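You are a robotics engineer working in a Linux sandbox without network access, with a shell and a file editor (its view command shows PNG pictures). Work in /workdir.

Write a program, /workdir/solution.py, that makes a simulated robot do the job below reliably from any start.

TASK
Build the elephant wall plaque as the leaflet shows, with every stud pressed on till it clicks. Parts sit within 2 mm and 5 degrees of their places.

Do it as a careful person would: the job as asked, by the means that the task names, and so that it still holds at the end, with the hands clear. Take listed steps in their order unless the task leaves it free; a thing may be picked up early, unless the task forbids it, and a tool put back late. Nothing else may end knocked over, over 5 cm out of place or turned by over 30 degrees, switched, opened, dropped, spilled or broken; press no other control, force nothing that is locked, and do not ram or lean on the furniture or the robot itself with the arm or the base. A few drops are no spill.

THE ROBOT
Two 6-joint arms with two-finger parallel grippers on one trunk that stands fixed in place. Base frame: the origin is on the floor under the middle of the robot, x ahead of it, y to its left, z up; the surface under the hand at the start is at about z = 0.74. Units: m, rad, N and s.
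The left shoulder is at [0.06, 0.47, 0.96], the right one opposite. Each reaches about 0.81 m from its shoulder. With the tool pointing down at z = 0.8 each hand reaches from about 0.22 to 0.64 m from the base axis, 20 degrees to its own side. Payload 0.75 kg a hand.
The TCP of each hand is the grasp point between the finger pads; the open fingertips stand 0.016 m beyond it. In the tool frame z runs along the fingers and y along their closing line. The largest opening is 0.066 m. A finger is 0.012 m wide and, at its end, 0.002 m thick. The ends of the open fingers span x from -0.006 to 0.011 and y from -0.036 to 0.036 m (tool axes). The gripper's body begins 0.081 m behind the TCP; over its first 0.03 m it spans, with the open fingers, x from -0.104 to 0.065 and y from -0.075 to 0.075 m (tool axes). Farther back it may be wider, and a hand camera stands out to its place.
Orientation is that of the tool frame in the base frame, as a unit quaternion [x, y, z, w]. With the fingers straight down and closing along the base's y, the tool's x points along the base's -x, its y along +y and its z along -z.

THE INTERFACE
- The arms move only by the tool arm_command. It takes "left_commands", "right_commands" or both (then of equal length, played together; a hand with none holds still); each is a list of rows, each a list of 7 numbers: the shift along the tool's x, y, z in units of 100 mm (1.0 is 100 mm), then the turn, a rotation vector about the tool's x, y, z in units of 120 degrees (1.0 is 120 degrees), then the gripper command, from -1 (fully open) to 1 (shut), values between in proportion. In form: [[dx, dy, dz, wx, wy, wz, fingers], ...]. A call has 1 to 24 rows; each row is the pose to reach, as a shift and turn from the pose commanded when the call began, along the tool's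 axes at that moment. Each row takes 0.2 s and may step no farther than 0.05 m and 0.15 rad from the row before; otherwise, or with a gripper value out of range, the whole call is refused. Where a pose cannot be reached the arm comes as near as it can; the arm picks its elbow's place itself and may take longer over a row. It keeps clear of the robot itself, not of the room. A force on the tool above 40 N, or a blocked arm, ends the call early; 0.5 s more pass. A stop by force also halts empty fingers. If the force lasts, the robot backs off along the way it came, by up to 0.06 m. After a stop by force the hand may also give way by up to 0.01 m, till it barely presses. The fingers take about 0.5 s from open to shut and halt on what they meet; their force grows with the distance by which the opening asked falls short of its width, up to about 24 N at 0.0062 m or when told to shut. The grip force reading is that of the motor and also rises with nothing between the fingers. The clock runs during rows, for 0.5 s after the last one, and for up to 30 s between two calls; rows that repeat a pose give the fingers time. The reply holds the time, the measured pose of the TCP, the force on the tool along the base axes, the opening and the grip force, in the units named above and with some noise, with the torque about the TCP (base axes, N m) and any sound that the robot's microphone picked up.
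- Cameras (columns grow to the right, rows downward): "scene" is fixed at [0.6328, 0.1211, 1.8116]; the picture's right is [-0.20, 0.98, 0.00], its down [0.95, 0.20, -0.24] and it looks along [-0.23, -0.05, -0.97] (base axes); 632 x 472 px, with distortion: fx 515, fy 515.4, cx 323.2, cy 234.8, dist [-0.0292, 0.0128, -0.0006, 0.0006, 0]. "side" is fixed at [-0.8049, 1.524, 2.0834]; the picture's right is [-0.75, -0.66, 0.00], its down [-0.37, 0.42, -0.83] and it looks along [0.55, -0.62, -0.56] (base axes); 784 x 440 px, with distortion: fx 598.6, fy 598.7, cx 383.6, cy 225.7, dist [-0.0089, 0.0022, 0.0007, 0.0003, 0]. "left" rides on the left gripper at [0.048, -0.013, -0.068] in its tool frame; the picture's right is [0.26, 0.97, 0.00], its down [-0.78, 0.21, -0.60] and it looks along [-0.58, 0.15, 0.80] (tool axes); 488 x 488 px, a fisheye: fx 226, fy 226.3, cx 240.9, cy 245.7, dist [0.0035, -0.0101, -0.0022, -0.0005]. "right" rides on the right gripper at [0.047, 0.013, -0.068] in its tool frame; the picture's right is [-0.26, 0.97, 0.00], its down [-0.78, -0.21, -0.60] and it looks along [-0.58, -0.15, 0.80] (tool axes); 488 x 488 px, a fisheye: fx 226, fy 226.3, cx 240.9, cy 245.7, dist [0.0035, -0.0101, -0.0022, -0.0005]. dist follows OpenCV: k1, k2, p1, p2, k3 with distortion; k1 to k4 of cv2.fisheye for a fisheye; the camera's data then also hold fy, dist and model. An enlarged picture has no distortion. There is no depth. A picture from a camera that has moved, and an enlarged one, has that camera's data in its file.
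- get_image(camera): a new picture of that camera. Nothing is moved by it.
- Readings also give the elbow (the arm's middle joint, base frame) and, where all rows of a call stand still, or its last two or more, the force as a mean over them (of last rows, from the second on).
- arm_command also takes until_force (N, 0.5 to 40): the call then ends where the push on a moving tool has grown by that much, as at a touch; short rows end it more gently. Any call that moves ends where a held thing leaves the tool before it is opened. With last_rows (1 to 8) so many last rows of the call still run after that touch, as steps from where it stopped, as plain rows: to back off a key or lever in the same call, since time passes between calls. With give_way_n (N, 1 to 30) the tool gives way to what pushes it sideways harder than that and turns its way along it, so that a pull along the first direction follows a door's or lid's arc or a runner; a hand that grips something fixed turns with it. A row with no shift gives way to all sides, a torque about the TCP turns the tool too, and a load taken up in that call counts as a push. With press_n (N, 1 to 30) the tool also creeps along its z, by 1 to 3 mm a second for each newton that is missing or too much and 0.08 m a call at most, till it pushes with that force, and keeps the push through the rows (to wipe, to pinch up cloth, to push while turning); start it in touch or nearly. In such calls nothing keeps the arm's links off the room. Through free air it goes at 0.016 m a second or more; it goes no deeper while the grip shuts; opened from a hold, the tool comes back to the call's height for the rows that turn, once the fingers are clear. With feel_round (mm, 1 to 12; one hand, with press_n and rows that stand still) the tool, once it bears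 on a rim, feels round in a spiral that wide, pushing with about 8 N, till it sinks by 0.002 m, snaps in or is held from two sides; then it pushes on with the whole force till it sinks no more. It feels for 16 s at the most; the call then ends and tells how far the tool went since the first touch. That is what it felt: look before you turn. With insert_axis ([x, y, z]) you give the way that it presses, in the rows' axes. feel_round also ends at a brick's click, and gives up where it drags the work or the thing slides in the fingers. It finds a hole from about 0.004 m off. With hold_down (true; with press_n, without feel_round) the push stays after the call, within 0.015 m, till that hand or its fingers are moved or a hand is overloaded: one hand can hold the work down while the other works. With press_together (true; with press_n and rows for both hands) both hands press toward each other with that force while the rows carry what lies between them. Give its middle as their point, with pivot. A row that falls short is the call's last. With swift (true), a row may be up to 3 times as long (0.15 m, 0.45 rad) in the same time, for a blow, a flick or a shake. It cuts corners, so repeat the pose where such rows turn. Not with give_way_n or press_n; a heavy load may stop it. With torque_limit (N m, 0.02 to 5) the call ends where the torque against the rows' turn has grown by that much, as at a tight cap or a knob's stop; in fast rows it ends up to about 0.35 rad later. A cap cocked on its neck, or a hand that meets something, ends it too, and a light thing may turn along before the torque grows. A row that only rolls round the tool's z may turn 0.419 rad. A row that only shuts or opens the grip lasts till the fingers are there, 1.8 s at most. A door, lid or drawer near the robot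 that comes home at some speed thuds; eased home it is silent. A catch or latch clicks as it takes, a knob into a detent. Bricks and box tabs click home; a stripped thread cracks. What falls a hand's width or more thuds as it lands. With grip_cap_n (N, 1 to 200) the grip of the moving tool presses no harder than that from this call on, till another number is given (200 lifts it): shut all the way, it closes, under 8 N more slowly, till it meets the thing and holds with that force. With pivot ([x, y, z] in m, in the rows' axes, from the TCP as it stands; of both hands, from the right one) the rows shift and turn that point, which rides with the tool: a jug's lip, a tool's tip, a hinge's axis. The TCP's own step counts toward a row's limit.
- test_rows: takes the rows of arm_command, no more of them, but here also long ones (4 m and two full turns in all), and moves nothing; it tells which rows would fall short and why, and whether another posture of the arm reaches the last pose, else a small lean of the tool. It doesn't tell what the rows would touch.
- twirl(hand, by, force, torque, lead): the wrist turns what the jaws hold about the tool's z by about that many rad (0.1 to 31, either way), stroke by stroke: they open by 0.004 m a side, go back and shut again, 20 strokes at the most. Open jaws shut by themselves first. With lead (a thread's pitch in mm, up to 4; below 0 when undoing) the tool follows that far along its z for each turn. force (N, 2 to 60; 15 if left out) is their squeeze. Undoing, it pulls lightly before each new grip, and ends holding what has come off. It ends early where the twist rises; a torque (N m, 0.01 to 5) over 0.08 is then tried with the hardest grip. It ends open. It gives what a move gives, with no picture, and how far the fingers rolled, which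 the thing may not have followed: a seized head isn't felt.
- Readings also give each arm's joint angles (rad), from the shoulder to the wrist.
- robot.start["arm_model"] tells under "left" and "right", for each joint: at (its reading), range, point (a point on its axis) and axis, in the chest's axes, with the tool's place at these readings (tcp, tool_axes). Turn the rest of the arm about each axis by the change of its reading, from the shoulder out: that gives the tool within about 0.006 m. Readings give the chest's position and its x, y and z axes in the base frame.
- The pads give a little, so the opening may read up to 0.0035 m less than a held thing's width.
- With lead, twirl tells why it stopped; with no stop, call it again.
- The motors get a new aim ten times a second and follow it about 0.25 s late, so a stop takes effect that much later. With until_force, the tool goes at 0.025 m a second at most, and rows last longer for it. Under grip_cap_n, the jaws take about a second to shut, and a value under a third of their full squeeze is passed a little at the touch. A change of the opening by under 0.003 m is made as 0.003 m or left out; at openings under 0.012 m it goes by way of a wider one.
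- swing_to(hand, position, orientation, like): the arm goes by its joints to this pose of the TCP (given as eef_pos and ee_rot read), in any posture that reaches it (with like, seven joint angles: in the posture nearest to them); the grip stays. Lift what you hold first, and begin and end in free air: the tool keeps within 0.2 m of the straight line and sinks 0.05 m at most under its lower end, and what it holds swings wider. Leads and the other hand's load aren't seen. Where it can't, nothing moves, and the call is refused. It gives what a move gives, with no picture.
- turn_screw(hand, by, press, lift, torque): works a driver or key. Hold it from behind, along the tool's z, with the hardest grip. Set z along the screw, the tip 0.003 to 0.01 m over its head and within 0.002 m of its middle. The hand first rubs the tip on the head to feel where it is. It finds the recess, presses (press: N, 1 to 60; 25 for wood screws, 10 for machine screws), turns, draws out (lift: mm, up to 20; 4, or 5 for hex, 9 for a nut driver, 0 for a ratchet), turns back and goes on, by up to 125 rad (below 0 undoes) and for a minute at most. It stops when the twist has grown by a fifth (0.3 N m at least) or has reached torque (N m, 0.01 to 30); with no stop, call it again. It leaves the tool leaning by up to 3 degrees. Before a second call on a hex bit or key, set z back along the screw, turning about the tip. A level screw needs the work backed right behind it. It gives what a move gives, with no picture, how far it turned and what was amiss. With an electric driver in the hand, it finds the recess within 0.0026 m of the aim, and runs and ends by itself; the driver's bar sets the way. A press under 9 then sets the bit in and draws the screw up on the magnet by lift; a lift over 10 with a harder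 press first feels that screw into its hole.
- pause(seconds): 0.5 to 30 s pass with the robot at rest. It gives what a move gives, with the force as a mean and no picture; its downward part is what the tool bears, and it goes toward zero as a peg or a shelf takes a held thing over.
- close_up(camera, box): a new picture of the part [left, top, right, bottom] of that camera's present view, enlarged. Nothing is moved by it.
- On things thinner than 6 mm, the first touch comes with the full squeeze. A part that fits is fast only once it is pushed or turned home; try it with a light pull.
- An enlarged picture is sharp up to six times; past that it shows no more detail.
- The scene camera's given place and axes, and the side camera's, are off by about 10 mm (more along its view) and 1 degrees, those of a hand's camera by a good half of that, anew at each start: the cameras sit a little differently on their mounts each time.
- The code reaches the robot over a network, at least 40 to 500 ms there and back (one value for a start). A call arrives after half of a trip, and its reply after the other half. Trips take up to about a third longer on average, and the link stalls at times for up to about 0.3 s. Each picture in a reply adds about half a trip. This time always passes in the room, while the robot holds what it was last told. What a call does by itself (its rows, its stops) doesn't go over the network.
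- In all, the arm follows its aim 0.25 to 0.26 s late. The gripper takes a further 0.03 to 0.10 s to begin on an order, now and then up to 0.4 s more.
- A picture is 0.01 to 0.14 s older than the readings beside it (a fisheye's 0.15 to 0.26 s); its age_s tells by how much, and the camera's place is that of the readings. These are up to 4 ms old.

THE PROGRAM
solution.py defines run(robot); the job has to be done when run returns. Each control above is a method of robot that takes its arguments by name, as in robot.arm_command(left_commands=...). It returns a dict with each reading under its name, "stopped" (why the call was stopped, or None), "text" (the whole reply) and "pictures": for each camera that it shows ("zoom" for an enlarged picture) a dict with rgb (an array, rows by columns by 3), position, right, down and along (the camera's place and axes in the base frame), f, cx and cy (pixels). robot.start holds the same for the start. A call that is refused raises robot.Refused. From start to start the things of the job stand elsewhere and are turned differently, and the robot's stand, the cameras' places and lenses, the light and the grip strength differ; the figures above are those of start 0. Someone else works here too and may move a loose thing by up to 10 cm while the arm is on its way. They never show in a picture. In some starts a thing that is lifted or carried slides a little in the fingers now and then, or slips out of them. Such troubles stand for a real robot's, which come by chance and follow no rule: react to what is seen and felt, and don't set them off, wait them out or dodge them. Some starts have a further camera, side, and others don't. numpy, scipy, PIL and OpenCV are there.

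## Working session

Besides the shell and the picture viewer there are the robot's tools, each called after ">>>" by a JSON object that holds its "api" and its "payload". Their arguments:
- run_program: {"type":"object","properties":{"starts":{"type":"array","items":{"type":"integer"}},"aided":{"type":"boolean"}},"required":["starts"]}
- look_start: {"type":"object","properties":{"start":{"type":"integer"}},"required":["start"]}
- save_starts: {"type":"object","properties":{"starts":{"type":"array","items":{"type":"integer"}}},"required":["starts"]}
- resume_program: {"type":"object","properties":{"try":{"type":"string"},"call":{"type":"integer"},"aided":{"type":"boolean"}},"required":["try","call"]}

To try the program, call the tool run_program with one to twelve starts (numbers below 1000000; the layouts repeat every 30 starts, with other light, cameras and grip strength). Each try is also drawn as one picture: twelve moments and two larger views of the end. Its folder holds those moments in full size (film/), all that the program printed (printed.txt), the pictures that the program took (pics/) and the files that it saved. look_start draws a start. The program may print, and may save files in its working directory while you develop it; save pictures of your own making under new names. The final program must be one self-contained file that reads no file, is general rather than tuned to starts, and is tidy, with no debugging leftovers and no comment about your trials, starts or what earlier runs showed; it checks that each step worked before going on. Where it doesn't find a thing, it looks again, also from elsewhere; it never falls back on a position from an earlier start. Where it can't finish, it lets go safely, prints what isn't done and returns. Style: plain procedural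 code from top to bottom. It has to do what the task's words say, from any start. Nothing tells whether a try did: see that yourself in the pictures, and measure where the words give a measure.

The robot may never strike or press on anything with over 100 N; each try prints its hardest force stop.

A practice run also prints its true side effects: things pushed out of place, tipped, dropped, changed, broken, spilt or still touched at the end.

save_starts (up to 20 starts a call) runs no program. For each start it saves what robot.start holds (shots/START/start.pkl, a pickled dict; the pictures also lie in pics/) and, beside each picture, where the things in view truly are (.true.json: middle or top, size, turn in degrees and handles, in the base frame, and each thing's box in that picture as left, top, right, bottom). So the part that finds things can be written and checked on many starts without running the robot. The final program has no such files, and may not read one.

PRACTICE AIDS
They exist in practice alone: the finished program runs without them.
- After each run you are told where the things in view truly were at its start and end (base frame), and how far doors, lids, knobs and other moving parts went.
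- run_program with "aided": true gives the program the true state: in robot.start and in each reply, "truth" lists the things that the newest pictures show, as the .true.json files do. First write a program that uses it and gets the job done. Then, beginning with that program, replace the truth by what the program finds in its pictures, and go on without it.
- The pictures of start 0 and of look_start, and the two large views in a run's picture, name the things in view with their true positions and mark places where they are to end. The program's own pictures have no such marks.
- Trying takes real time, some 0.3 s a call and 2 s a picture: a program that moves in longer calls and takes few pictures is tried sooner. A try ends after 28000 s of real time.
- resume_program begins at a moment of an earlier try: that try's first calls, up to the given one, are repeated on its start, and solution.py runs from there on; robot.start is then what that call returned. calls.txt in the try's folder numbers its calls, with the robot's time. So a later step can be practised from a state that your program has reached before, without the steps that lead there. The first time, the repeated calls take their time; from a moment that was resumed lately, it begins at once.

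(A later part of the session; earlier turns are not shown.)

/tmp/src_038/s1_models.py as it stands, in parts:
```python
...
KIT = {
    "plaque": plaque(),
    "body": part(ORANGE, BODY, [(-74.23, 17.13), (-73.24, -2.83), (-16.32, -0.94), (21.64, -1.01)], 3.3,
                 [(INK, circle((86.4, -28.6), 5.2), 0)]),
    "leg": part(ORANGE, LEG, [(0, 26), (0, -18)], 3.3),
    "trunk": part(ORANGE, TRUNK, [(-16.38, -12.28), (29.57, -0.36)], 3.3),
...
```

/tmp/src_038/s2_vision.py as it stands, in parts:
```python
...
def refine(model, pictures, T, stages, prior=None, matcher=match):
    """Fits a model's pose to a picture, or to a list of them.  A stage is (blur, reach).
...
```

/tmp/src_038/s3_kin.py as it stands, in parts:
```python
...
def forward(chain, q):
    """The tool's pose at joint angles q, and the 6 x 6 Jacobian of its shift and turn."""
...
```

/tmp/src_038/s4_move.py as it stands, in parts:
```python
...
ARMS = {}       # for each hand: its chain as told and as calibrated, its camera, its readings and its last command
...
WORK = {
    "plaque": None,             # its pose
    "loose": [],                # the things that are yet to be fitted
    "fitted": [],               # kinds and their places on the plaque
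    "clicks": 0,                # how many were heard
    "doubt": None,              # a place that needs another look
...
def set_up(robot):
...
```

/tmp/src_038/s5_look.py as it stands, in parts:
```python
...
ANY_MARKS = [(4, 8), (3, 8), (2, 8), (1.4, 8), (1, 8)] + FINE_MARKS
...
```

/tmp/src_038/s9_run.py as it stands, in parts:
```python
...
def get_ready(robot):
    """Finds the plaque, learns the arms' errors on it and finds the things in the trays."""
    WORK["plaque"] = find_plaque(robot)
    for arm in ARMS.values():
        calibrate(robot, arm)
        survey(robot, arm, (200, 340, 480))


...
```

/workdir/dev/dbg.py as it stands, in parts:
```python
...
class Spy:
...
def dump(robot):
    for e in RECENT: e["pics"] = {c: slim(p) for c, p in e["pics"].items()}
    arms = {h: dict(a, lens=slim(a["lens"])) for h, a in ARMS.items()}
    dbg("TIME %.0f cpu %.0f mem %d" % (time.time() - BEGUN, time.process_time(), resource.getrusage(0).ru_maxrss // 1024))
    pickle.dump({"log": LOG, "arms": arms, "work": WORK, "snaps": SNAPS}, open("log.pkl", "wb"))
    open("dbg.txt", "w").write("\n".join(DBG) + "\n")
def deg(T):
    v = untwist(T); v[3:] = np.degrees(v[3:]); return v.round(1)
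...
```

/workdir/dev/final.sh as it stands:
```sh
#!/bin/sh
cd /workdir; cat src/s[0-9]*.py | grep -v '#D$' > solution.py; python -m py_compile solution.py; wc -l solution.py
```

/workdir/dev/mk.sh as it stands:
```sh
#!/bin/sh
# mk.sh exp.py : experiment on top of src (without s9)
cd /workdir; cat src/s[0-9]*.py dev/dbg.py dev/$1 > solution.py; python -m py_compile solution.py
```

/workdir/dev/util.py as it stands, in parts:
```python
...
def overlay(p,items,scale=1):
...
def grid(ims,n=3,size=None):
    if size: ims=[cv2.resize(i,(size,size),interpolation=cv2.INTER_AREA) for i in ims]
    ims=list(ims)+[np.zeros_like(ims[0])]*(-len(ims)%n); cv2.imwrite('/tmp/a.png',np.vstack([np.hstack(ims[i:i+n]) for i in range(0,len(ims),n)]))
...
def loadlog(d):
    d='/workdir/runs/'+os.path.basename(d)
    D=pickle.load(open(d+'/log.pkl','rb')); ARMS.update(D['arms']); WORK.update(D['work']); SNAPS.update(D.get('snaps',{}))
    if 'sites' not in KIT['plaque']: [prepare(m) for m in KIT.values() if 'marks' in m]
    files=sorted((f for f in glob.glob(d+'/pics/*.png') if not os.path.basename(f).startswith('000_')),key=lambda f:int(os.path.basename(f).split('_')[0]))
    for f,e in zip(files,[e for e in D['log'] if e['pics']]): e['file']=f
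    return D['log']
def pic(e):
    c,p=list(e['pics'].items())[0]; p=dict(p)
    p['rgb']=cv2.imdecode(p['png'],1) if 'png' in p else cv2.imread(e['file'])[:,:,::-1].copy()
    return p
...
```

```bash
cd /workdir; n=$(grep -n "body sits too badly" runs/038_start95/dbg.txt | cut -d: -f1); sed -n "$((n-27)),$((n-9))p" runs/038_start95/dbg.txt | cut -c1-170; echo; grep -B5 -A5 "HEARD thud" runs/038_start106/dbg.txt | cut -c1-200
```

```text
[129] measure body outline 148 0.85 [ 0.1  0.   0.4  0.1 -0.   0. ] lines 433 0.96 [ 0.1 -0.1 -0.1 -0.1  0.1 -0. ]
[129] overhang 0.0
[131] plaque 522 0.72 [ 0.3  0.1 -0.  -0.   0.   0. ] sd [0.12 0.09 0.08]
[133] measure body outline 148 0.85 [-0.2 -0.1  0.3  0.  -0.1  0.1] lines 436 0.97 [-0.3 -0.2 -0.2 -0.   0.1  0. ]
[133] lined up [ 1.   0.7 46.1  0.1  0.2  0.1]
[138] sink s486 46.4/1.0/3 39.4/0.3/2 34.8/0.5/4 32.5/0.7/4 29.6/1.1/7 29.2/1.3/8
[139] wriggle [-0.36 -0.01 -0.51] 6.7
[149] sink s485 28.7/1.4/7 28.7/1.3/6 28.7/1.3/5 28.7/1.4/6 28.7/1.4/6 28.7/1.4/5 28.7/1.4/6 28.7/1.4/7 28.6/1.3/6 28.6/1.4/7 28.4/1.3/9
[150] TIME 201 cpu 27 mem 311
[151] plaque 477 0.67 [-0.5 -0.1  0.2 -0.   0.  -0. ] sd [0.11 0.12 0.08]
[153] measure body outline 148 0.82 [ 0.3 -0.3 -5.4  0.8  9.8 -0.7] lines 441 0.98 [ 0.2 -0.3 -5.9  0.6  9.9 -0.7]
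[153] STUCK [36.   35.62 25.92 19.43] [ 1.5 -0.1 23.   0.6  9.8  0. ]
[153] overhang 0.0
[155] plaque 590 0.71 [-6.7 -3.  -0.2 -0.   0.  -1.1] sd [0.1  0.09 0.07]
[157] measure body outline 158 0.81 [ 0.2 -0.8 -7.3 -0.3 11.4 -1.5] lines 445 0.96 [ 0.1 -0.9 -7.7 -0.5 11.3 -1.5]
[157] lined up [ 2.1  0.5 24.6 -1.2 12.4 -0.7]
[159] plaque 776 0.74 [-5.2 -4.1 -0.  -0.   0.  -1.2] sd [0.1  0.08 0.06]
[161] measure body outline 92 0.38 [ 0.1 -2.3 -2.9 -2.4  8.4 -2.9] lines 573 0.88 [ -0.1  -1.2 -10.6  -1.6  15.   -1.8]
[161] lined up [ 2.8  0.5 26.6 -1.9 15.5 -0.7]

[1025] sink s496 15.4/2.3/2 10.0/2.3/3 5.5/3.2/3 5.1/3.0/3 3.0/1.1/2 1.2/1.6/3 -0.1/1.0/4
[1028] PLAN mirror stud left 1.8 -25.0 final at [2. 7.] -105
[1032] measure mirror stud outline 92 0.96 [-0.6  0.  -0.5  0.1  0.2  0. ] lines 136 0.94 [-0.6 -0.   0.  -0.1 -0.1  0. ]
[1035] measure mirror stud outline 89 0.93 [-0.1 -0.1 -0.4  0.   0.1  0. ] lines 152 0.98 [ 0.  -0.1  0.1  0.1  0.1  0. ]
[1043] sink s481 16.4/2.4/2 15.1/4.1/3 14.6/4.2/3 12.1/2.2/2 10.2/1.0/1 9.8/1.6/3 8.0/1.0/1 2.0/1.2/3 -0.5/1.7/4
[1044] HEARD thud
[1044] picked mirror stud left -0.5 width 14.9/16.1
[1047] measure mirror stud outline 86 0.90 [-2.  -1.1 -0.5  2.7  2.9 -0.1] lines 140 0.91 [-1.9 -1.1  0.2 -0.8 -0.5 -0. ]
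[1050] TIME 1096 cpu 53 mem 308
[1051] plaque 667 0.66 [ 0.2 -0.6  0.7  0.  -0.1  0.1] sd [0.12 0.14 0.09]
[1052] measure mirror stud outline 67 0.70 [-0.1 -0.7 -1.2 -0.6  1.2  0. ] lines 133 0.87 [-0.2 -0.6 -1.7 -0.5  1.1  0. ]
```

```bash
cd /workdir; sh dev/final.sh; awk 'length>120{print FILENAME": "FNR}' solution.py; grep -n -i "dbg\|TRACE\|snapshot\|Spy\|open(\|pickle\|truth\|aided\|trial\|run 0\|start [0-9]" solution.py; python - <<'E'
import ast,re,builtins,symtable
src=open('/workdir/solution.py').read(); tree=ast.parse(src)
top=set()
for n in tree.body:
    if isinstance(n,ast.FunctionDef): top.add(n.name)
    elif isinstance(n,(ast.Import,ast.ImportFrom)): top|={a.asname or a.name for a in n.names}
    else: top|={x.id for x in ast.walk(n) if isinstance(x,ast.Name) and isinstance(x.ctx,ast.Store)}
loads=[x.id for x in ast.walk(tree) if isinstance(x,ast.Name) and isinstance(x.ctx,ast.Load)]
print('unused top', [t for t in top if t not in loads])
def walk(t):
    for s in t.get_symbols():
        if s.is_global() and s.is_referenced() and s.get_name() not in top and not hasattr(builtins,s.get_name()): print('undefined',t.get_name(),s.get_name())
    for c in t.get_children(): walk(c)
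walk(symtable.symtable(src,'s','exec'))
for f in tree.body:
    if isinstance(f,ast.FunctionDef):
        st={x.id for x in ast.walk(f) if isinstance(x,ast.Name) and isinstance(x.ctx,ast.Store)}|{a.arg for a in f.args.args}
        ld={x.id for x in ast.walk(f) if isinstance(x,ast.Name) and isinstance(x.ctx,ast.Load)}
        if st-ld-{'_'}: print('unused local',f.name,st-ld-{'_'})
for k in re.findall(r'^    "(\w+)": .*#',src,re.M):
    if src.count('WORK["%s"]'%k)<2: print('WORK key',k)
E
cp solution.py /tmp/final_039.py
```

```text
1872 solution.py
unused top ['run']
```

>>> {"api": "run_program", "payload": {"starts": [20,21,22,23,24,25,26,27,28,29]}}

```text
start 20: the program ran to its end; ended at 2086 s after 1354 calls; force stops 0; side effects: none; picture: runs/039_start20/film.png
truly, at the start (base frame, m): elephant plaque middle [0.491, 0.188, 0.765], turned -85.0 degrees; elephant body middle [0.33, 0.503, 0.75], turned -86.0 degrees; elephant trunk middle [0.425, 0.573, 0.75], turned -86.0 degrees; red howdah middle [0.549, -0.093, 0.75], turned -87.0 degrees; elephant head middle [0.434, 0.449, 0.75], turned -86.0 degrees; saddle cloth middle [0.693, 0.542, 0.745], turned -13.0 degrees; elephant ear middle [0.541, 0.547, 0.75], turned -82.0 degrees; elephant leg middle [0.353, -0.088, 0.75], turned -87.0 degrees; elephant leg middle [0.356, -0.144, 0.75], turned -87.0 degrees; elephant leg middle [0.36, -0.2, 0.75], turned -87.0 degrees; elephant leg middle [0.363, -0.255, 0.75], turned -87.0 degrees; mirror stud middle [0.476, -0.082, 0.75], turned -87.0 degrees; mirror stud middle [0.479, -0.126, 0.75], turned -87.0 degrees; mirror stud middle [0.515, -0.156, 0.75], turned 120.0 degrees; mirror stud middle [0.484, -0.213, 0.75], turned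 -87.0 degrees; mirror stud middle [0.487, -0.255, 0.75], turned -87.0 degrees
truly, at the end (base frame, m): elephant plaque middle [0.457, 0.188, 0.765], turned -85.0 degrees; elephant body middle [0.467, 0.15, 0.758], turned -85.0 degrees; elephant trunk middle [0.476, 0.287, 0.758], turned -86.0 degrees; red howdah middle [0.524, 0.154, 0.758], turned -85.0 degrees; elephant head middle [0.47, 0.243, 0.768], turned -85.0 degrees; saddle cloth middle [0.473, 0.15, 0.768], turned -86.0 degrees; elephant ear middle [0.469, 0.222, 0.778], turned -86.0 degrees; elephant leg middle [0.415, 0.129, 0.758], turned -83.0 degrees; elephant leg middle [0.42, 0.089, 0.758], turned -75.0 degrees; elephant leg middle [0.408, 0.213, 0.758], turned -94.0 degrees; elephant leg middle [0.411, 0.172, 0.758], turned -87.0 degrees; mirror stud middle [0.465, 0.168, 0.779], turned -8.0 degrees; mirror stud middle [0.478, 0.227, 0.789], turned 11.0 degrees; mirror stud middle [0.468, 0.13, 0.779], turned 49.0 degrees; mirror stud middle [0.524, 0.154, 0.769], turned 27.0 degrees; mirror stud middle [0.462, 0.302, 0.769], turned 165.0 degrees
The plaque is built.

start 21: the program ran to its end; ended at 1450 s after 1163 calls; force stops 0; side effects: none; picture: runs/039_start21/film.png
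truly, at the start (base frame, m): elephant plaque middle [0.45, -0.003, 0.765], turned -92.0 degrees; elephant body middle [0.284, 0.322, 0.75], turned -85.0 degrees; elephant trunk middle [0.378, 0.393, 0.75], turned -85.0 degrees; red howdah middle [0.49, -0.248, 0.75], turned -89.0 degrees; elephant head middle [0.389, 0.269, 0.75], turned -85.0 degrees; saddle cloth middle [0.574, 0.389, 0.745], turned -160.0 degrees; elephant ear middle [0.606, 0.308, 0.745], turned 111.0 degrees; elephant leg middle [0.294, -0.236, 0.75], turned -89.0 degrees; elephant leg middle [0.296, -0.292, 0.75], turned -89.0 degrees; elephant leg middle [0.297, -0.347, 0.75], turned -89.0 degrees; elephant leg middle [0.298, -0.403, 0.75], turned -89.0 degrees; mirror stud middle [0.426, -0.205, 0.75], turned -112.0 degrees; mirror stud middle [0.384, -0.234, 0.75], turned -44.0 degrees; mirror stud middle [0.42, -0.322, 0.75], turned -89.0 degrees; mirror stud middle [0.421, -0.366, 0.75], turned -89.0 degrees; mirror stud middle [0.422, -0.408, 0.75], turned -89.0 degrees
truly, at the end (base frame, m): elephant plaque middle [0.448, -0.006, 0.765], turned -92.0 degrees; elephant body middle [0.453, -0.044, 0.758], turned -92.0 degrees; elephant trunk middle [0.478, 0.091, 0.758], turned -91.0 degrees; red howdah middle [0.511, -0.047, 0.758], turned -92.0 degrees; elephant head middle [0.467, 0.048, 0.768], turned -92.0 degrees; saddle cloth middle [0.46, -0.046, 0.768], turned -92.0 degrees; elephant ear middle [0.463, 0.026, 0.778], turned -92.0 degrees; elephant leg middle [0.4, -0.016, 0.758], turned -94.0 degrees; elephant leg middle [0.403, 0.025, 0.758], turned -101.0 degrees; elephant leg middle [0.399, -0.06, 0.758], turned -90.0 degrees; elephant leg middle [0.4, -0.1, 0.758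], turned -82.0 degrees; mirror stud middle [0.454, -0.027, 0.779], turned -129.0 degrees; mirror stud middle [0.474, 0.031, 0.789], turned -109.0 degrees; mirror stud middle [0.452, -0.065, 0.779], turned 168.0 degrees; mirror stud middle [0.511, -0.048, 0.769], turned -128.0 degrees; mirror stud middle [0.466, 0.107, 0.769], turned 70.0 degrees
Trying again: the mirror stud sits too badly in the fingers.
The plaque is built.

start 22: the program ran to its end; ended at 1465 s after 1233 calls; force stops 0; side effects: none; picture: runs/039_start22/film.png
truly, at the start (base frame, m): elephant plaque middle [0.411, 0.071, 0.765], turned 9.0 degrees; elephant body middle [0.274, 0.394, 0.75], turned -96.0 degrees; elephant trunk middle [0.379, 0.446, 0.75], turned -96.0 degrees; red howdah middle [0.501, -0.184, 0.75], turned -91.0 degrees; elephant head middle [0.367, 0.322, 0.75], turned -96.0 degrees; saddle cloth middle [0.483, 0.432, 0.75], turned -96.0 degrees; elephant ear middle [0.651, 0.295, 0.745], turned 13.0 degrees; elephant leg middle [0.306, -0.164, 0.75], turned -91.0 degrees; elephant leg middle [0.306, -0.22, 0.75], turned -91.0 degrees; elephant leg middle [0.305, -0.276, 0.75], turned -91.0 degrees; elephant leg middle [0.304, -0.332, 0.75], turned -91.0 degrees; mirror stud middle [0.419, -0.157, 0.75], turned 137.0 degrees; mirror stud middle [0.429, -0.211, 0.75], turned -91.0 degrees; mirror stud middle [0.429, -0.255, 0.75], turned -91.0 degrees; mirror stud middle [0.428, -0.299, 0.75], turned -91.0 degrees; mirror stud middle [0.427, -0.341, 0.75], turned -91.0 degrees
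truly, at the end (base frame, m): elephant plaque middle [0.408, 0.074, 0.765], turned 9.0 degrees; elephant body middle [0.444, 0.085, 0.758], turned 9.0 degrees; elephant trunk middle [0.308, 0.084, 0.758], turned 10.0 degrees; red howdah middle [0.437, 0.143, 0.758], turned 9.0 degrees; elephant head middle [0.351, 0.082, 0.768], turned 9.0 degrees; saddle cloth middle [0.444, 0.092, 0.768], turned 9.0 degrees; elephant ear middle [0.374, 0.082, 0.778], turned 9.0 degrees; elephant leg middle [0.47, 0.035, 0.758], turned 10.0 degrees; elephant leg middle [0.387, 0.022, 0.758], turned 0.0 degrees; elephant leg middle [0.509, 0.044, 0.758], turned 19.0 degrees; elephant leg middle [0.427, 0.029, 0.758], turned 7.0 degrees; mirror stud middle [0.465, 0.089, 0.779], turned -40.0 degrees; mirror stud middle [0.427, 0.083, 0.779], turned -11.0 degrees; mirror stud middle [0.367, 0.091, 0.789], turned -161.0 degrees; mirror stud middle [0.437, 0.143, 0.769], turned -91.0 degrees; mirror stud middle [0.293, 0.07, 0.769], turned -55.0 degrees
Trying again: the leg isn't where it was.
The plaque is built.

start 23: the program ran to its end; ended at 1850 s after 1410 calls; force stops 0; side effects: none; picture: runs/039_start23/film.png
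truly, at the start (base frame, m): elephant plaque middle [0.416, 0.177, 0.765], turned 2.0 degrees; elephant body middle [0.345, 0.44, 0.75], turned -90.0 degrees; elephant trunk middle [0.445, 0.502, 0.75], turned -90.0 degrees; red howdah middle [0.524, -0.122, 0.75], turned 150.0 degrees; elephant head middle [0.445, 0.378, 0.75], turned -90.0 degrees; saddle cloth middle [0.675, 0.437, 0.745], turned -87.0 degrees; elephant ear middle [0.513, 0.351, 0.75], turned -179.0 degrees; elephant leg middle [0.342, -0.13, 0.75], turned -85.0 degrees; elephant leg middle [0.347, -0.186, 0.75], turned -85.0 degrees; elephant leg middle [0.352, -0.241, 0.75], turned -85.0 degrees; elephant leg middle [0.357, -0.297, 0.75], turned -85.0 degrees; mirror stud middle [0.465, -0.12, 0.75], turned -85.0 degrees; mirror stud middle [0.411, -0.169, 0.75], turned -56.0 degrees; mirror stud middle [0.523, -0.213, 0.75], turned 60.0 degrees; mirror stud middle [0.477, -0.252, 0.75], turned -85.0 degrees; mirror stud middle [0.481, -0.294, 0.75], turned -85.0 degrees
truly, at the end (base frame, m): elephant plaque middle [0.415, 0.178, 0.765], turned 2.0 degrees; elephant body middle [0.453, 0.185, 0.758], turned 2.0 degrees; elephant trunk middle [0.317, 0.2, 0.758], turned 2.0 degrees; red howdah middle [0.452, 0.243, 0.758], turned 2.0 degrees; elephant head middle [0.361, 0.193, 0.768], turned 2.0 degrees; saddle cloth middle [0.454, 0.193, 0.768], turned 2.0 degrees; elephant ear middle [0.383, 0.19, 0.778], turned 2.0 degrees; elephant leg middle [0.429, 0.131, 0.758], turned 0.0 degrees; elephant leg middle [0.473, 0.132, 0.758], turned 4.0 degrees; elephant leg middle [0.388, 0.13, 0.758], turned -6.0 degrees; elephant leg middle [0.512, 0.136, 0.758], turned 12.0 degrees; mirror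 stud middle [0.435, 0.185, 0.779], turned 86.0 degrees; mirror stud middle [0.377, 0.2, 0.789], turned 19.0 degrees; mirror stud middle [0.473, 0.186, 0.779], turned 150.0 degrees; mirror stud middle [0.452, 0.243, 0.769], turned -7.0 degrees; mirror stud middle [0.301, 0.188, 0.769], turned -12.0 degrees
Trying again: the cloth isn't where it was.
Trying again: a tray's rim is in the way beside the yellow stud.
The plaque is built.

start 24: the program ran to its end; ended at 1526 s after 1202 calls; force stops 0; side effects: none; picture: runs/039_start24/film.png
truly, at the start (base frame, m): elephant plaque middle [0.418, -0.028, 0.765], turned -99.0 degrees; elephant body middle [0.282, 0.296, 0.75], turned -90.0 degrees; elephant trunk middle [0.382, 0.358, 0.75], turned -90.0 degrees; red howdah middle [0.493, -0.299, 0.75], turned -87.0 degrees; elephant head middle [0.381, 0.234, 0.75], turned -90.0 degrees; saddle cloth middle [0.58, 0.247, 0.745], turned -27.0 degrees; elephant ear middle [0.65, 0.339, 0.745], turned -161.0 degrees; elephant leg middle [0.297, -0.29, 0.75], turned -87.0 degrees; elephant leg middle [0.299, -0.346, 0.75], turned -87.0 degrees; elephant leg middle [0.302, -0.402, 0.75], turned -87.0 degrees; elephant leg middle [0.304, -0.458, 0.75], turned -87.0 degrees; mirror stud middle [0.42, -0.286, 0.75], turned -87.0 degrees; mirror stud middle [0.462, -0.358, 0.75], turned 49.0 degrees; mirror stud middle [0.424, -0.374, 0.75], turned -87.0 degrees; mirror stud middle [0.426, -0.418, 0.75], turned -87.0 degrees; mirror stud middle [0.428, -0.46, 0.75], turned -87.0 degrees
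truly, at the end (base frame, m): elephant plaque middle [0.415, 0.004, 0.765], turned -100.0 degrees; elephant body middle [0.414, -0.034, 0.758], turned -100.0 degrees; elephant trunk middle [0.458, 0.095, 0.758], turned -100.0 degrees; red howdah middle [0.471, -0.045, 0.758], turned -100.0 degrees; elephant head middle [0.441, 0.055, 0.768], turned -100.0 degrees; saddle cloth middle [0.421, -0.036, 0.768], turned -100.0 degrees; elephant ear middle [0.434, 0.034, 0.778], turned -100.0 degrees; elephant leg middle [0.374, 0.041, 0.758], turned -109.0 degrees; elephant leg middle [0.353, -0.081, 0.758], turned -90.0 degrees; elephant leg middle [0.358, -0.042, 0.758], turned -98.0 degrees; elephant leg middle [0.366, 0.001, 0.758], turned -102.0 degrees; mirror stud middle [0.417, -0.017, 0.779], turned -63.0 degrees; mirror stud middle [0.448, 0.114, 0.769], turned -20.0 degrees; mirror stud middle [0.445, 0.037, 0.789], turned -135.0 degrees; mirror stud middle [0.41, -0.054, 0.779], turned -152.0 degrees; mirror stud middle [0.471, -0.045, 0.769], turned -92.0 degrees
Trying again: the right arm didn't get to its goal (stopped in row 5 (right hand): the held thing left the tool; the commanded pose is now the measured one).
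The plaque is built.

start 25: the program ran to its end; ended at 1679 s after 1194 calls; force stops 0; side effects: none; picture: runs/039_start25/film.png
truly, at the start (base frame, m): elephant plaque middle [0.392, 0.02, 0.765], turned -89.0 degrees; elephant body middle [0.269, 0.351, 0.75], turned -88.0 degrees; elephant trunk middle [0.367, 0.416, 0.75], turned -88.0 degrees; red howdah middle [0.485, -0.247, 0.75], turned 7.0 degrees; elephant head middle [0.371, 0.292, 0.75], turned -88.0 degrees; saddle cloth middle [0.492, 0.387, 0.75], turned -164.0 degrees; elephant ear middle [0.599, 0.287, 0.745], turned 21.0 degrees; elephant leg middle [0.279, -0.206, 0.75], turned -109.0 degrees; elephant leg middle [0.297, -0.269, 0.75], turned -90.0 degrees; elephant leg middle [0.297, -0.325, 0.75], turned -90.0 degrees; elephant leg middle [0.297, -0.381, 0.75], turned -90.0 degrees; mirror stud middle [0.437, -0.19, 0.75], turned -58.0 degrees; mirror stud middle [0.425, -0.226, 0.75], turned 5.0 degrees; mirror stud middle [0.439, -0.314, 0.75], turned 59.0 degrees; mirror stud middle [0.42, -0.346, 0.75], turned -90.0 degrees; mirror stud middle [0.42, -0.388, 0.75], turned -90.0 degrees
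truly, at the end (base frame, m): elephant plaque middle [0.391, 0.026, 0.765], turned -90.0 degrees; elephant body middle [0.397, -0.012, 0.758], turned -90.0 degrees; elephant trunk middle [0.417, 0.123, 0.758], turned -89.0 degrees; red howdah middle [0.455, -0.013, 0.758], turned -89.0 degrees; elephant head middle [0.408, 0.08, 0.768], turned -90.0 degrees; saddle cloth middle [0.404, -0.013, 0.768], turned -90.0 degrees; elephant ear middle [0.405, 0.059, 0.778], turned -90.0 degrees; elephant leg middle [0.344, 0.014, 0.758], turned -92.0 degrees; elephant leg middle [0.344, 0.055, 0.758], turned -99.0 degrees; elephant leg middle [0.346, -0.069, 0.758], turned -80.0 degrees; elephant leg middle [0.344, -0.03, 0.758], turned -88.0 degrees; mirror stud middle [0.415, 0.064, 0.789], turned -120.0 degrees; mirror stud middle [0.455, -0.013, 0.769], turned -65.0 degrees; mirror stud middle [0.397, -0.032, 0.779], turned -128.0 degrees; mirror stud middle [0.397, 0.006, 0.779], turned -71.0 degrees; mirror stud middle [0.405, 0.14, 0.769], turned -38.0 degrees
Trying again: a tray's rim is in the way beside the cloth.
Trying again: a tray's rim is in the way beside the mirror stud.
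The plaque is built.

start 26: the program ran to its end; ended at 234 s after 112 calls; force stops 0; side effects: none; picture: runs/039_start26/film.png
truly, at the start (base frame, m): elephant plaque middle [0.497, 0.063, 0.765], turned 85.0 degrees; elephant body middle [0.346, 0.432, 0.75], turned -101.0 degrees; elephant trunk middle [0.456, 0.473, 0.75], turned -101.0 degrees; red howdah middle [0.558, -0.182, 0.75], turned -90.0 degrees; elephant head middle [0.432, 0.352, 0.75], turned -101.0 degrees; saddle cloth middle [0.574, 0.447, 0.75], turned 92.0 degrees; elephant ear middle [0.554, 0.36, 0.75], turned 164.0 degrees; elephant leg middle [0.362, -0.165, 0.75], turned -90.0 degrees; elephant leg middle [0.362, -0.221, 0.75], turned -90.0 degrees; elephant leg middle [0.362, -0.277, 0.75], turned -90.0 degrees; elephant leg middle [0.362, -0.333, 0.75], turned -90.0 degrees; mirror stud middle [0.475, -0.148, 0.75], turned -49.0 degrees; mirror stud middle [0.545, -0.274, 0.75], turned 40.0 degrees; mirror stud middle [0.505, -0.207, 0.75], turned -170.0 degrees; mirror stud middle [0.486, -0.298, 0.75], turned -90.0 degrees; mirror stud middle [0.486, -0.34, 0.75], turned -90.0 degrees
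truly, at the end (base frame, m): elephant plaque middle [0.497, 0.063, 0.765], turned 85.0 degrees; elephant body middle [0.346, 0.432, 0.75], turned -101.0 degrees; elephant trunk middle [0.456, 0.473, 0.75], turned -101.0 degrees; red howdah middle [0.558, -0.182, 0.75], turned -90.0 degrees; elephant head middle [0.432, 0.352, 0.75], turned -101.0 degrees; saddle cloth middle [0.574, 0.447, 0.75], turned 92.0 degrees; elephant ear middle [0.554, 0.36, 0.75], turned 164.0 degrees; elephant leg middle [0.362, -0.165, 0.75], turned -90.0 degrees; elephant leg middle [0.362, -0.221, 0.75], turned -90.0 degrees; elephant leg middle [0.362, -0.277, 0.75], turned -90.0 degrees; elephant leg middle [0.362, -0.333, 0.75], turned -90.0 degrees; mirror stud middle [0.475, -0.148, 0.75], turned -49.0 degrees; mirror stud middle [0.545, -0.274, 0.75], turned 40.0 degrees; mirror stud middle [0.505, -0.207, 0.75], turned -170.0 degrees; mirror stud middle [0.486, -0.298, 0.75], turned -90.0 degrees; mirror stud middle [0.486, -0.34, 0.75], turned -90.0 degrees
Giving up: the right hand's camera can't make out the plaque.
Not fitted: body, leg, leg, leg, leg, howdah, trunk, cloth, head, ear, yellow stud, yellow stud, yellow stud, yellow stud, mirror stud, mirror stud, mirror stud, mirror stud, mirror stud, black stud.

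start 27: the program ran to its end; ended at 1891 s after 1230 calls; force stops 0; side effects: none; picture: runs/039_start27/film.png
truly, at the start (base frame, m): elephant plaque middle [0.479, -0.021, 0.765], turned -84.0 degrees; elephant body middle [0.351, 0.308, 0.75], turned -95.0 degrees; elephant trunk middle [0.456, 0.362, 0.75], turned -95.0 degrees; red howdah middle [0.545, -0.282, 0.75], turned -87.0 degrees; elephant head middle [0.446, 0.238, 0.75], turned -95.0 degrees; saddle cloth middle [0.56, 0.35, 0.75], turned -95.0 degrees; elephant ear middle [0.521, 0.205, 0.75], turned 19.0 degrees; elephant leg middle [0.349, -0.274, 0.75], turned -87.0 degrees; elephant leg middle [0.351, -0.33, 0.75], turned -87.0 degrees; elephant leg middle [0.354, -0.386, 0.75], turned -87.0 degrees; elephant leg middle [0.356, -0.442, 0.75], turned -87.0 degrees; mirror stud middle [0.474, -0.343, 0.75], turned 171.0 degrees; mirror stud middle [0.437, -0.277, 0.75], turned -132.0 degrees; mirror stud middle [0.475, -0.304, 0.75], turned -6.0 degrees; mirror stud middle [0.478, -0.401, 0.75], turned -87.0 degrees; mirror stud middle [0.48, -0.443, 0.75], turned -87.0 degrees
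truly, at the end (base frame, m): elephant plaque middle [0.458, 0.003, 0.765], turned -85.0 degrees; elephant body middle [0.467, -0.034, 0.758], turned -85.0 degrees; elephant trunk middle [0.475, 0.103, 0.758], turned -84.0 degrees; red howdah middle [0.526, -0.029, 0.758], turned -84.0 degrees; elephant head middle [0.47, 0.059, 0.768], turned -85.0 degrees; saddle cloth middle [0.475, -0.034, 0.768], turned -84.0 degrees; elephant ear middle [0.469, 0.037, 0.778], turned -85.0 degrees; elephant leg middle [0.416, -0.056, 0.758], turned -83.0 degrees; elephant leg middle [0.412, -0.013, 0.758], turned -87.0 degrees; elephant leg middle [0.422, -0.096, 0.758], turned -75.0 degrees; elephant leg middle [0.409, 0.028, 0.758], turned -94.0 degrees; mirror stud middle [0.479, 0.043, 0.789], turned 25.0 degrees; mirror stud middle [0.47, -0.054, 0.779], turned -118.0 degrees; mirror stud middle [0.466, -0.016, 0.779], turned -62.0 degrees; mirror stud middle [0.462, 0.118, 0.769], turned 69.0 degrees; mirror stud middle [0.526, -0.03, 0.769], turned -84.0 degrees
Trying again: the fingers don't get down beside the head.
Trying again: the ear isn't where it was.
Trying again: the yellow stud sits too badly in the fingers.
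The plaque is built.

start 28: the program ran to its end; ended at 1419 s after 1110 calls; force stops 0; side effects: none; picture: runs/039_start28/film.png
truly, at the start (base frame, m): elephant plaque middle [0.385, 0.023, 0.765], turned -82.0 degrees; elephant body middle [0.233, 0.351, 0.75], turned -84.0 degrees; elephant trunk middle [0.326, 0.423, 0.75], turned -84.0 degrees; red howdah middle [0.426, -0.223, 0.75], turned -83.0 degrees; elephant head middle [0.339, 0.299, 0.75], turned -84.0 degrees; saddle cloth middle [0.586, 0.311, 0.745], turned -119.0 degrees; elephant ear middle [0.415, 0.312, 0.75], turned 151.0 degrees; elephant leg middle [0.23, -0.229, 0.75], turned -83.0 degrees; elephant leg middle [0.237, -0.285, 0.75], turned -83.0 degrees; elephant leg middle [0.244, -0.341, 0.75], turned -83.0 degrees; elephant leg middle [0.25, -0.396, 0.75], turned -83.0 degrees; mirror stud middle [0.353, -0.216, 0.75], turned -83.0 degrees; mirror stud middle [0.414, -0.281, 0.75], turned -163.0 degrees; mirror stud middle [0.364, -0.303, 0.75], turned -83.0 degrees; mirror stud middle [0.369, -0.347, 0.75], turned -83.0 degrees; mirror stud middle [0.374, -0.389, 0.75], turned -83.0 degrees
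truly, at the end (base frame, m): elephant plaque middle [0.385, 0.023, 0.765], turned -82.0 degrees; elephant body middle [0.396, -0.014, 0.758], turned -82.0 degrees; elephant trunk middle [0.398, 0.123, 0.758], turned -82.0 degrees; red howdah middle [0.454, -0.007, 0.758], turned -82.0 degrees; elephant head middle [0.394, 0.079, 0.768], turned -82.0 degrees; saddle cloth middle [0.403, -0.014, 0.768], turned -83.0 degrees; elephant ear middle [0.394, 0.057, 0.778], turned -83.0 degrees; elephant leg middle [0.334, 0.046, 0.758], turned -90.0 degrees; elephant leg middle [0.339, 0.004, 0.758], turned -84.0 degrees; elephant leg middle [0.345, -0.039, 0.758], turned -80.0 degrees; elephant leg middle [0.353, -0.077, 0.758], turned -72.0 degrees; mirror stud middle [0.399, -0.034, 0.779], turned -140.0 degrees; mirror stud middle [0.394, 0.004, 0.779], turned -133.0 degrees; mirror stud middle [0.383, 0.138, 0.769], turned -66.0 degrees; mirror stud middle [0.403, 0.064, 0.789], turned -130.0 degrees; mirror stud middle [0.454, -0.007, 0.769], turned -146.0 degrees
The plaque is built.

start 29: the program ran to its end; ended at 2031 s after 1516 calls; force stops 0; side effects: none; picture: runs/039_start29/film.png
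truly, at the start (base frame, m): elephant plaque middle [0.502, 0.013, 0.765], turned -103.0 degrees; elephant body middle [0.366, 0.362, 0.75], turned -97.0 degrees; elephant trunk middle [0.473, 0.412, 0.75], turned -97.0 degrees; red howdah middle [0.599, -0.232, 0.75], turned -87.0 degrees; elephant head middle [0.458, 0.289, 0.75], turned -97.0 degrees; saddle cloth middle [0.577, 0.395, 0.75], turned -97.0 degrees; elephant ear middle [0.585, 0.298, 0.75], turned -145.0 degrees; elephant leg middle [0.403, -0.223, 0.75], turned -87.0 degrees; elephant leg middle [0.406, -0.279, 0.75], turned -87.0 degrees; elephant leg middle [0.408, -0.335, 0.75], turned -87.0 degrees; elephant leg middle [0.411, -0.391, 0.75], turned -87.0 degrees; mirror stud middle [0.48, -0.219, 0.75], turned 56.0 degrees; mirror stud middle [0.529, -0.263, 0.75], turned -87.0 degrees; mirror stud middle [0.599, -0.317, 0.75], turned 21.0 degrees; mirror stud middle [0.533, -0.351, 0.75], turned -87.0 degrees; mirror stud middle [0.534, -0.393, 0.75], turned -87.0 degrees
truly, at the end (base frame, m): elephant plaque middle [0.464, 0.022, 0.765], turned -105.0 degrees; elephant body middle [0.46, -0.017, 0.758], turned -104.0 degrees; elephant trunk middle [0.514, 0.109, 0.758], turned -105.0 degrees; red howdah middle [0.516, -0.033, 0.758], turned -105.0 degrees; elephant head middle [0.494, 0.07, 0.768], turned -104.0 degrees; saddle cloth middle [0.467, -0.02, 0.768], turned -104.0 degrees; elephant ear middle [0.485, 0.05, 0.778], turned -104.0 degrees; elephant leg middle [0.404, -0.02, 0.758], turned -103.0 degrees; elephant leg middle [0.415, 0.022, 0.758], turned -107.0 degrees; elephant leg middle [0.426, 0.062, 0.758], turned -114.0 degrees; elephant leg middle [0.396, -0.059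, 0.758], turned -95.0 degrees; mirror stud middle [0.516, -0.032, 0.769], turned 44.0 degrees; mirror stud middle [0.465, 0.001, 0.779], turned 29.0 degrees; mirror stud middle [0.455, -0.036, 0.779], turned 118.0 degrees; mirror stud middle [0.506, 0.128, 0.769], turned -105.0 degrees; mirror stud middle [0.497, 0.052, 0.789], turned 157.0 degrees
Trying again: the yellow stud sits too badly in the fingers.
Trying again: the fingers don't get down beside the yellow stud.
Trying again: the fingers don't get down beside the yellow stud.
Trying again: the fingers don't get down beside the yellow stud.
Trying again: the fingers don't get down beside the yellow stud.
Trying again: the fingers don't get down beside the yellow stud.
Trying again: the yellow stud sits too badly in the fingers.
Trying again: a tray's rim is in the way beside the yellow stud.
The plaque is built.
```

```bash
cd /workdir; cat > dev/x_.py <<'E'
def run(robot):
    robot = Spy(robot)
    try:
        set_up(robot); get_ready(robot)
    except BaseException as e:
        import traceback; print(traceback.format_exc()[-200:])
    finally:
        dump(robot)
E
sh dev/mk.sh x_.py
```

```text
(no output)
```

>>> {"api": "run_program", "payload": {"starts": [26], "aided": true}}

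```text
start 26: the program ran to its end; ended at 230 s after 110 calls; force stops 0; side effects: none; picture: runs/040_start26/film.png
truly, at the start (base frame, m): elephant plaque middle [0.497, 0.063, 0.765], turned 85.0 degrees; elephant body middle [0.346, 0.432, 0.75], turned -101.0 degrees; elephant trunk middle [0.456, 0.473, 0.75], turned -101.0 degrees; red howdah middle [0.558, -0.182, 0.75], turned -90.0 degrees; elephant head middle [0.432, 0.352, 0.75], turned -101.0 degrees; saddle cloth middle [0.574, 0.447, 0.75], turned 92.0 degrees; elephant ear middle [0.554, 0.36, 0.75], turned 164.0 degrees; elephant leg middle [0.362, -0.165, 0.75], turned -90.0 degrees; elephant leg middle [0.362, -0.221, 0.75], turned -90.0 degrees; elephant leg middle [0.362, -0.277, 0.75], turned -90.0 degrees; elephant leg middle [0.362, -0.333, 0.75], turned -90.0 degrees; mirror stud middle [0.475, -0.148, 0.75], turned -49.0 degrees; mirror stud middle [0.545, -0.274, 0.75], turned 40.0 degrees; mirror stud middle [0.505, -0.207, 0.75], turned -170.0 degrees; mirror stud middle [0.486, -0.298, 0.75], turned -90.0 degrees; mirror stud middle [0.486, -0.34, 0.75], turned -90.0 degrees
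truly, at the end (base frame, m): elephant plaque middle [0.497, 0.063, 0.765], turned 85.0 degrees; elephant body middle [0.346, 0.432, 0.75], turned -101.0 degrees; elephant trunk middle [0.456, 0.473, 0.75], turned -101.0 degrees; red howdah middle [0.558, -0.182, 0.75], turned -90.0 degrees; elephant head middle [0.432, 0.352, 0.75], turned -101.0 degrees; saddle cloth middle [0.574, 0.447, 0.75], turned 92.0 degrees; elephant ear middle [0.554, 0.36, 0.75], turned 164.0 degrees; elephant leg middle [0.362, -0.165, 0.75], turned -90.0 degrees; elephant leg middle [0.362, -0.221, 0.75], turned -90.0 degrees; elephant leg middle [0.362, -0.277, 0.75], turned -90.0 degrees; elephant leg middle [0.362, -0.333, 0.75], turned -90.0 degrees; mirror stud middle [0.475, -0.148, 0.75], turned -49.0 degrees; mirror stud middle [0.545, -0.274, 0.75], turned 40.0 degrees; mirror stud middle [0.505, -0.207, 0.75], turned -170.0 degrees; mirror stud middle [0.486, -0.298, 0.75], turned -90.0 degrees; mirror stud middle [0.486, -0.34, 0.75], turned -90.0 degrees
^^^^^
  File "solution.py", line 982, in calibrate
    raise RuntimeError(f"the {arm['hand']} hand's camera can't make out the plaque")
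RuntimeError: the right hand's camera can't make out the plaque
```

```bash
cd /workdir; cut -c1-200 runs/040_start26/dbg.txt; cat > /tmp/t4.py <<'E'
import sys; sys.path.insert(0,'/workdir/dev')
from util import *
L=loadlog('040_start26')
ims=[]
for i,e in enumerate(L):
    if 'right' in e['pics'] and len(ims)<8:
        p=pic(e); WORK['plaque']=e['plaque']; arm=ARMS['right']
        p['pose']=forward(arm['told'],p['q'])[0]@arm['mount']
        fit=refine(KIT['plaque'],p,e['plaque'],ANY_MARKS)
        print(i+1,fit['count'],deg(inv(e['plaque'])@fit['T']))
        ims.append(overlay(p,[(KIT['plaque'],{'T':e['plaque']})]))
grid(ims,4,330)
E
python /tmp/t4.py
```

```text
[4] seek plaque [820, 731, 331, 228, 143, 143]
[22] flip 6114 5249
[22] calibrate left 8 [ 0.5  0.4 -0.6  0.6 -1.6  0.1] [  6.2  -1.1 -11.6] [  3.2   8.7 -12. ]
[30] survey left 200 ear0.90 hea0.85 clo0.60
[38] survey left 340 bod1.09 tru0.92 ear0.90 hea0.85 clo0.60
[46] survey left 480 bod1.09 tru0.92 ear0.90 hea0.85 clo0.60
[50] TIME 48 cpu 17 mem 307
[64] flip 2863 2109
[67] seek plaque [820, 735, 314, 304, 128, 111]
[85] flip 2298 1761
[88] seek plaque [832, 744, 301, 209, 122, 117]
[100] TIME 96 cpu 26 mem 307
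[106] flip 1764 1481
[109] seek plaque [825, 741, 310, 305, 133, 121]
[110] TIME 106 cpu 28 mem 307
49 366 [-18.2  -4.7  -0.7 -12.   -2.    2.7]
51 723 [10.9 10.4 14.6 -0.7 -0.8  2.9]
53 890 [-3.6  0.6 11.8 -1.5  0.2  2.9]
56 260 [-25.2  -1.   10.5  -5.    2.8  -0.4]
58 278 [ 3.8 -4.6 -4.  -0.6 -4.9  3.1]
60 369 [ 14.6 -14.2  -9.9   9.3   7.9  -1.1]
62 777 [  0.  -13.7  12.8  -2.6  -0.3   2.1]
64 465 [-26.1  -7.   13.6  -2.5  -1.9   2.7]
```

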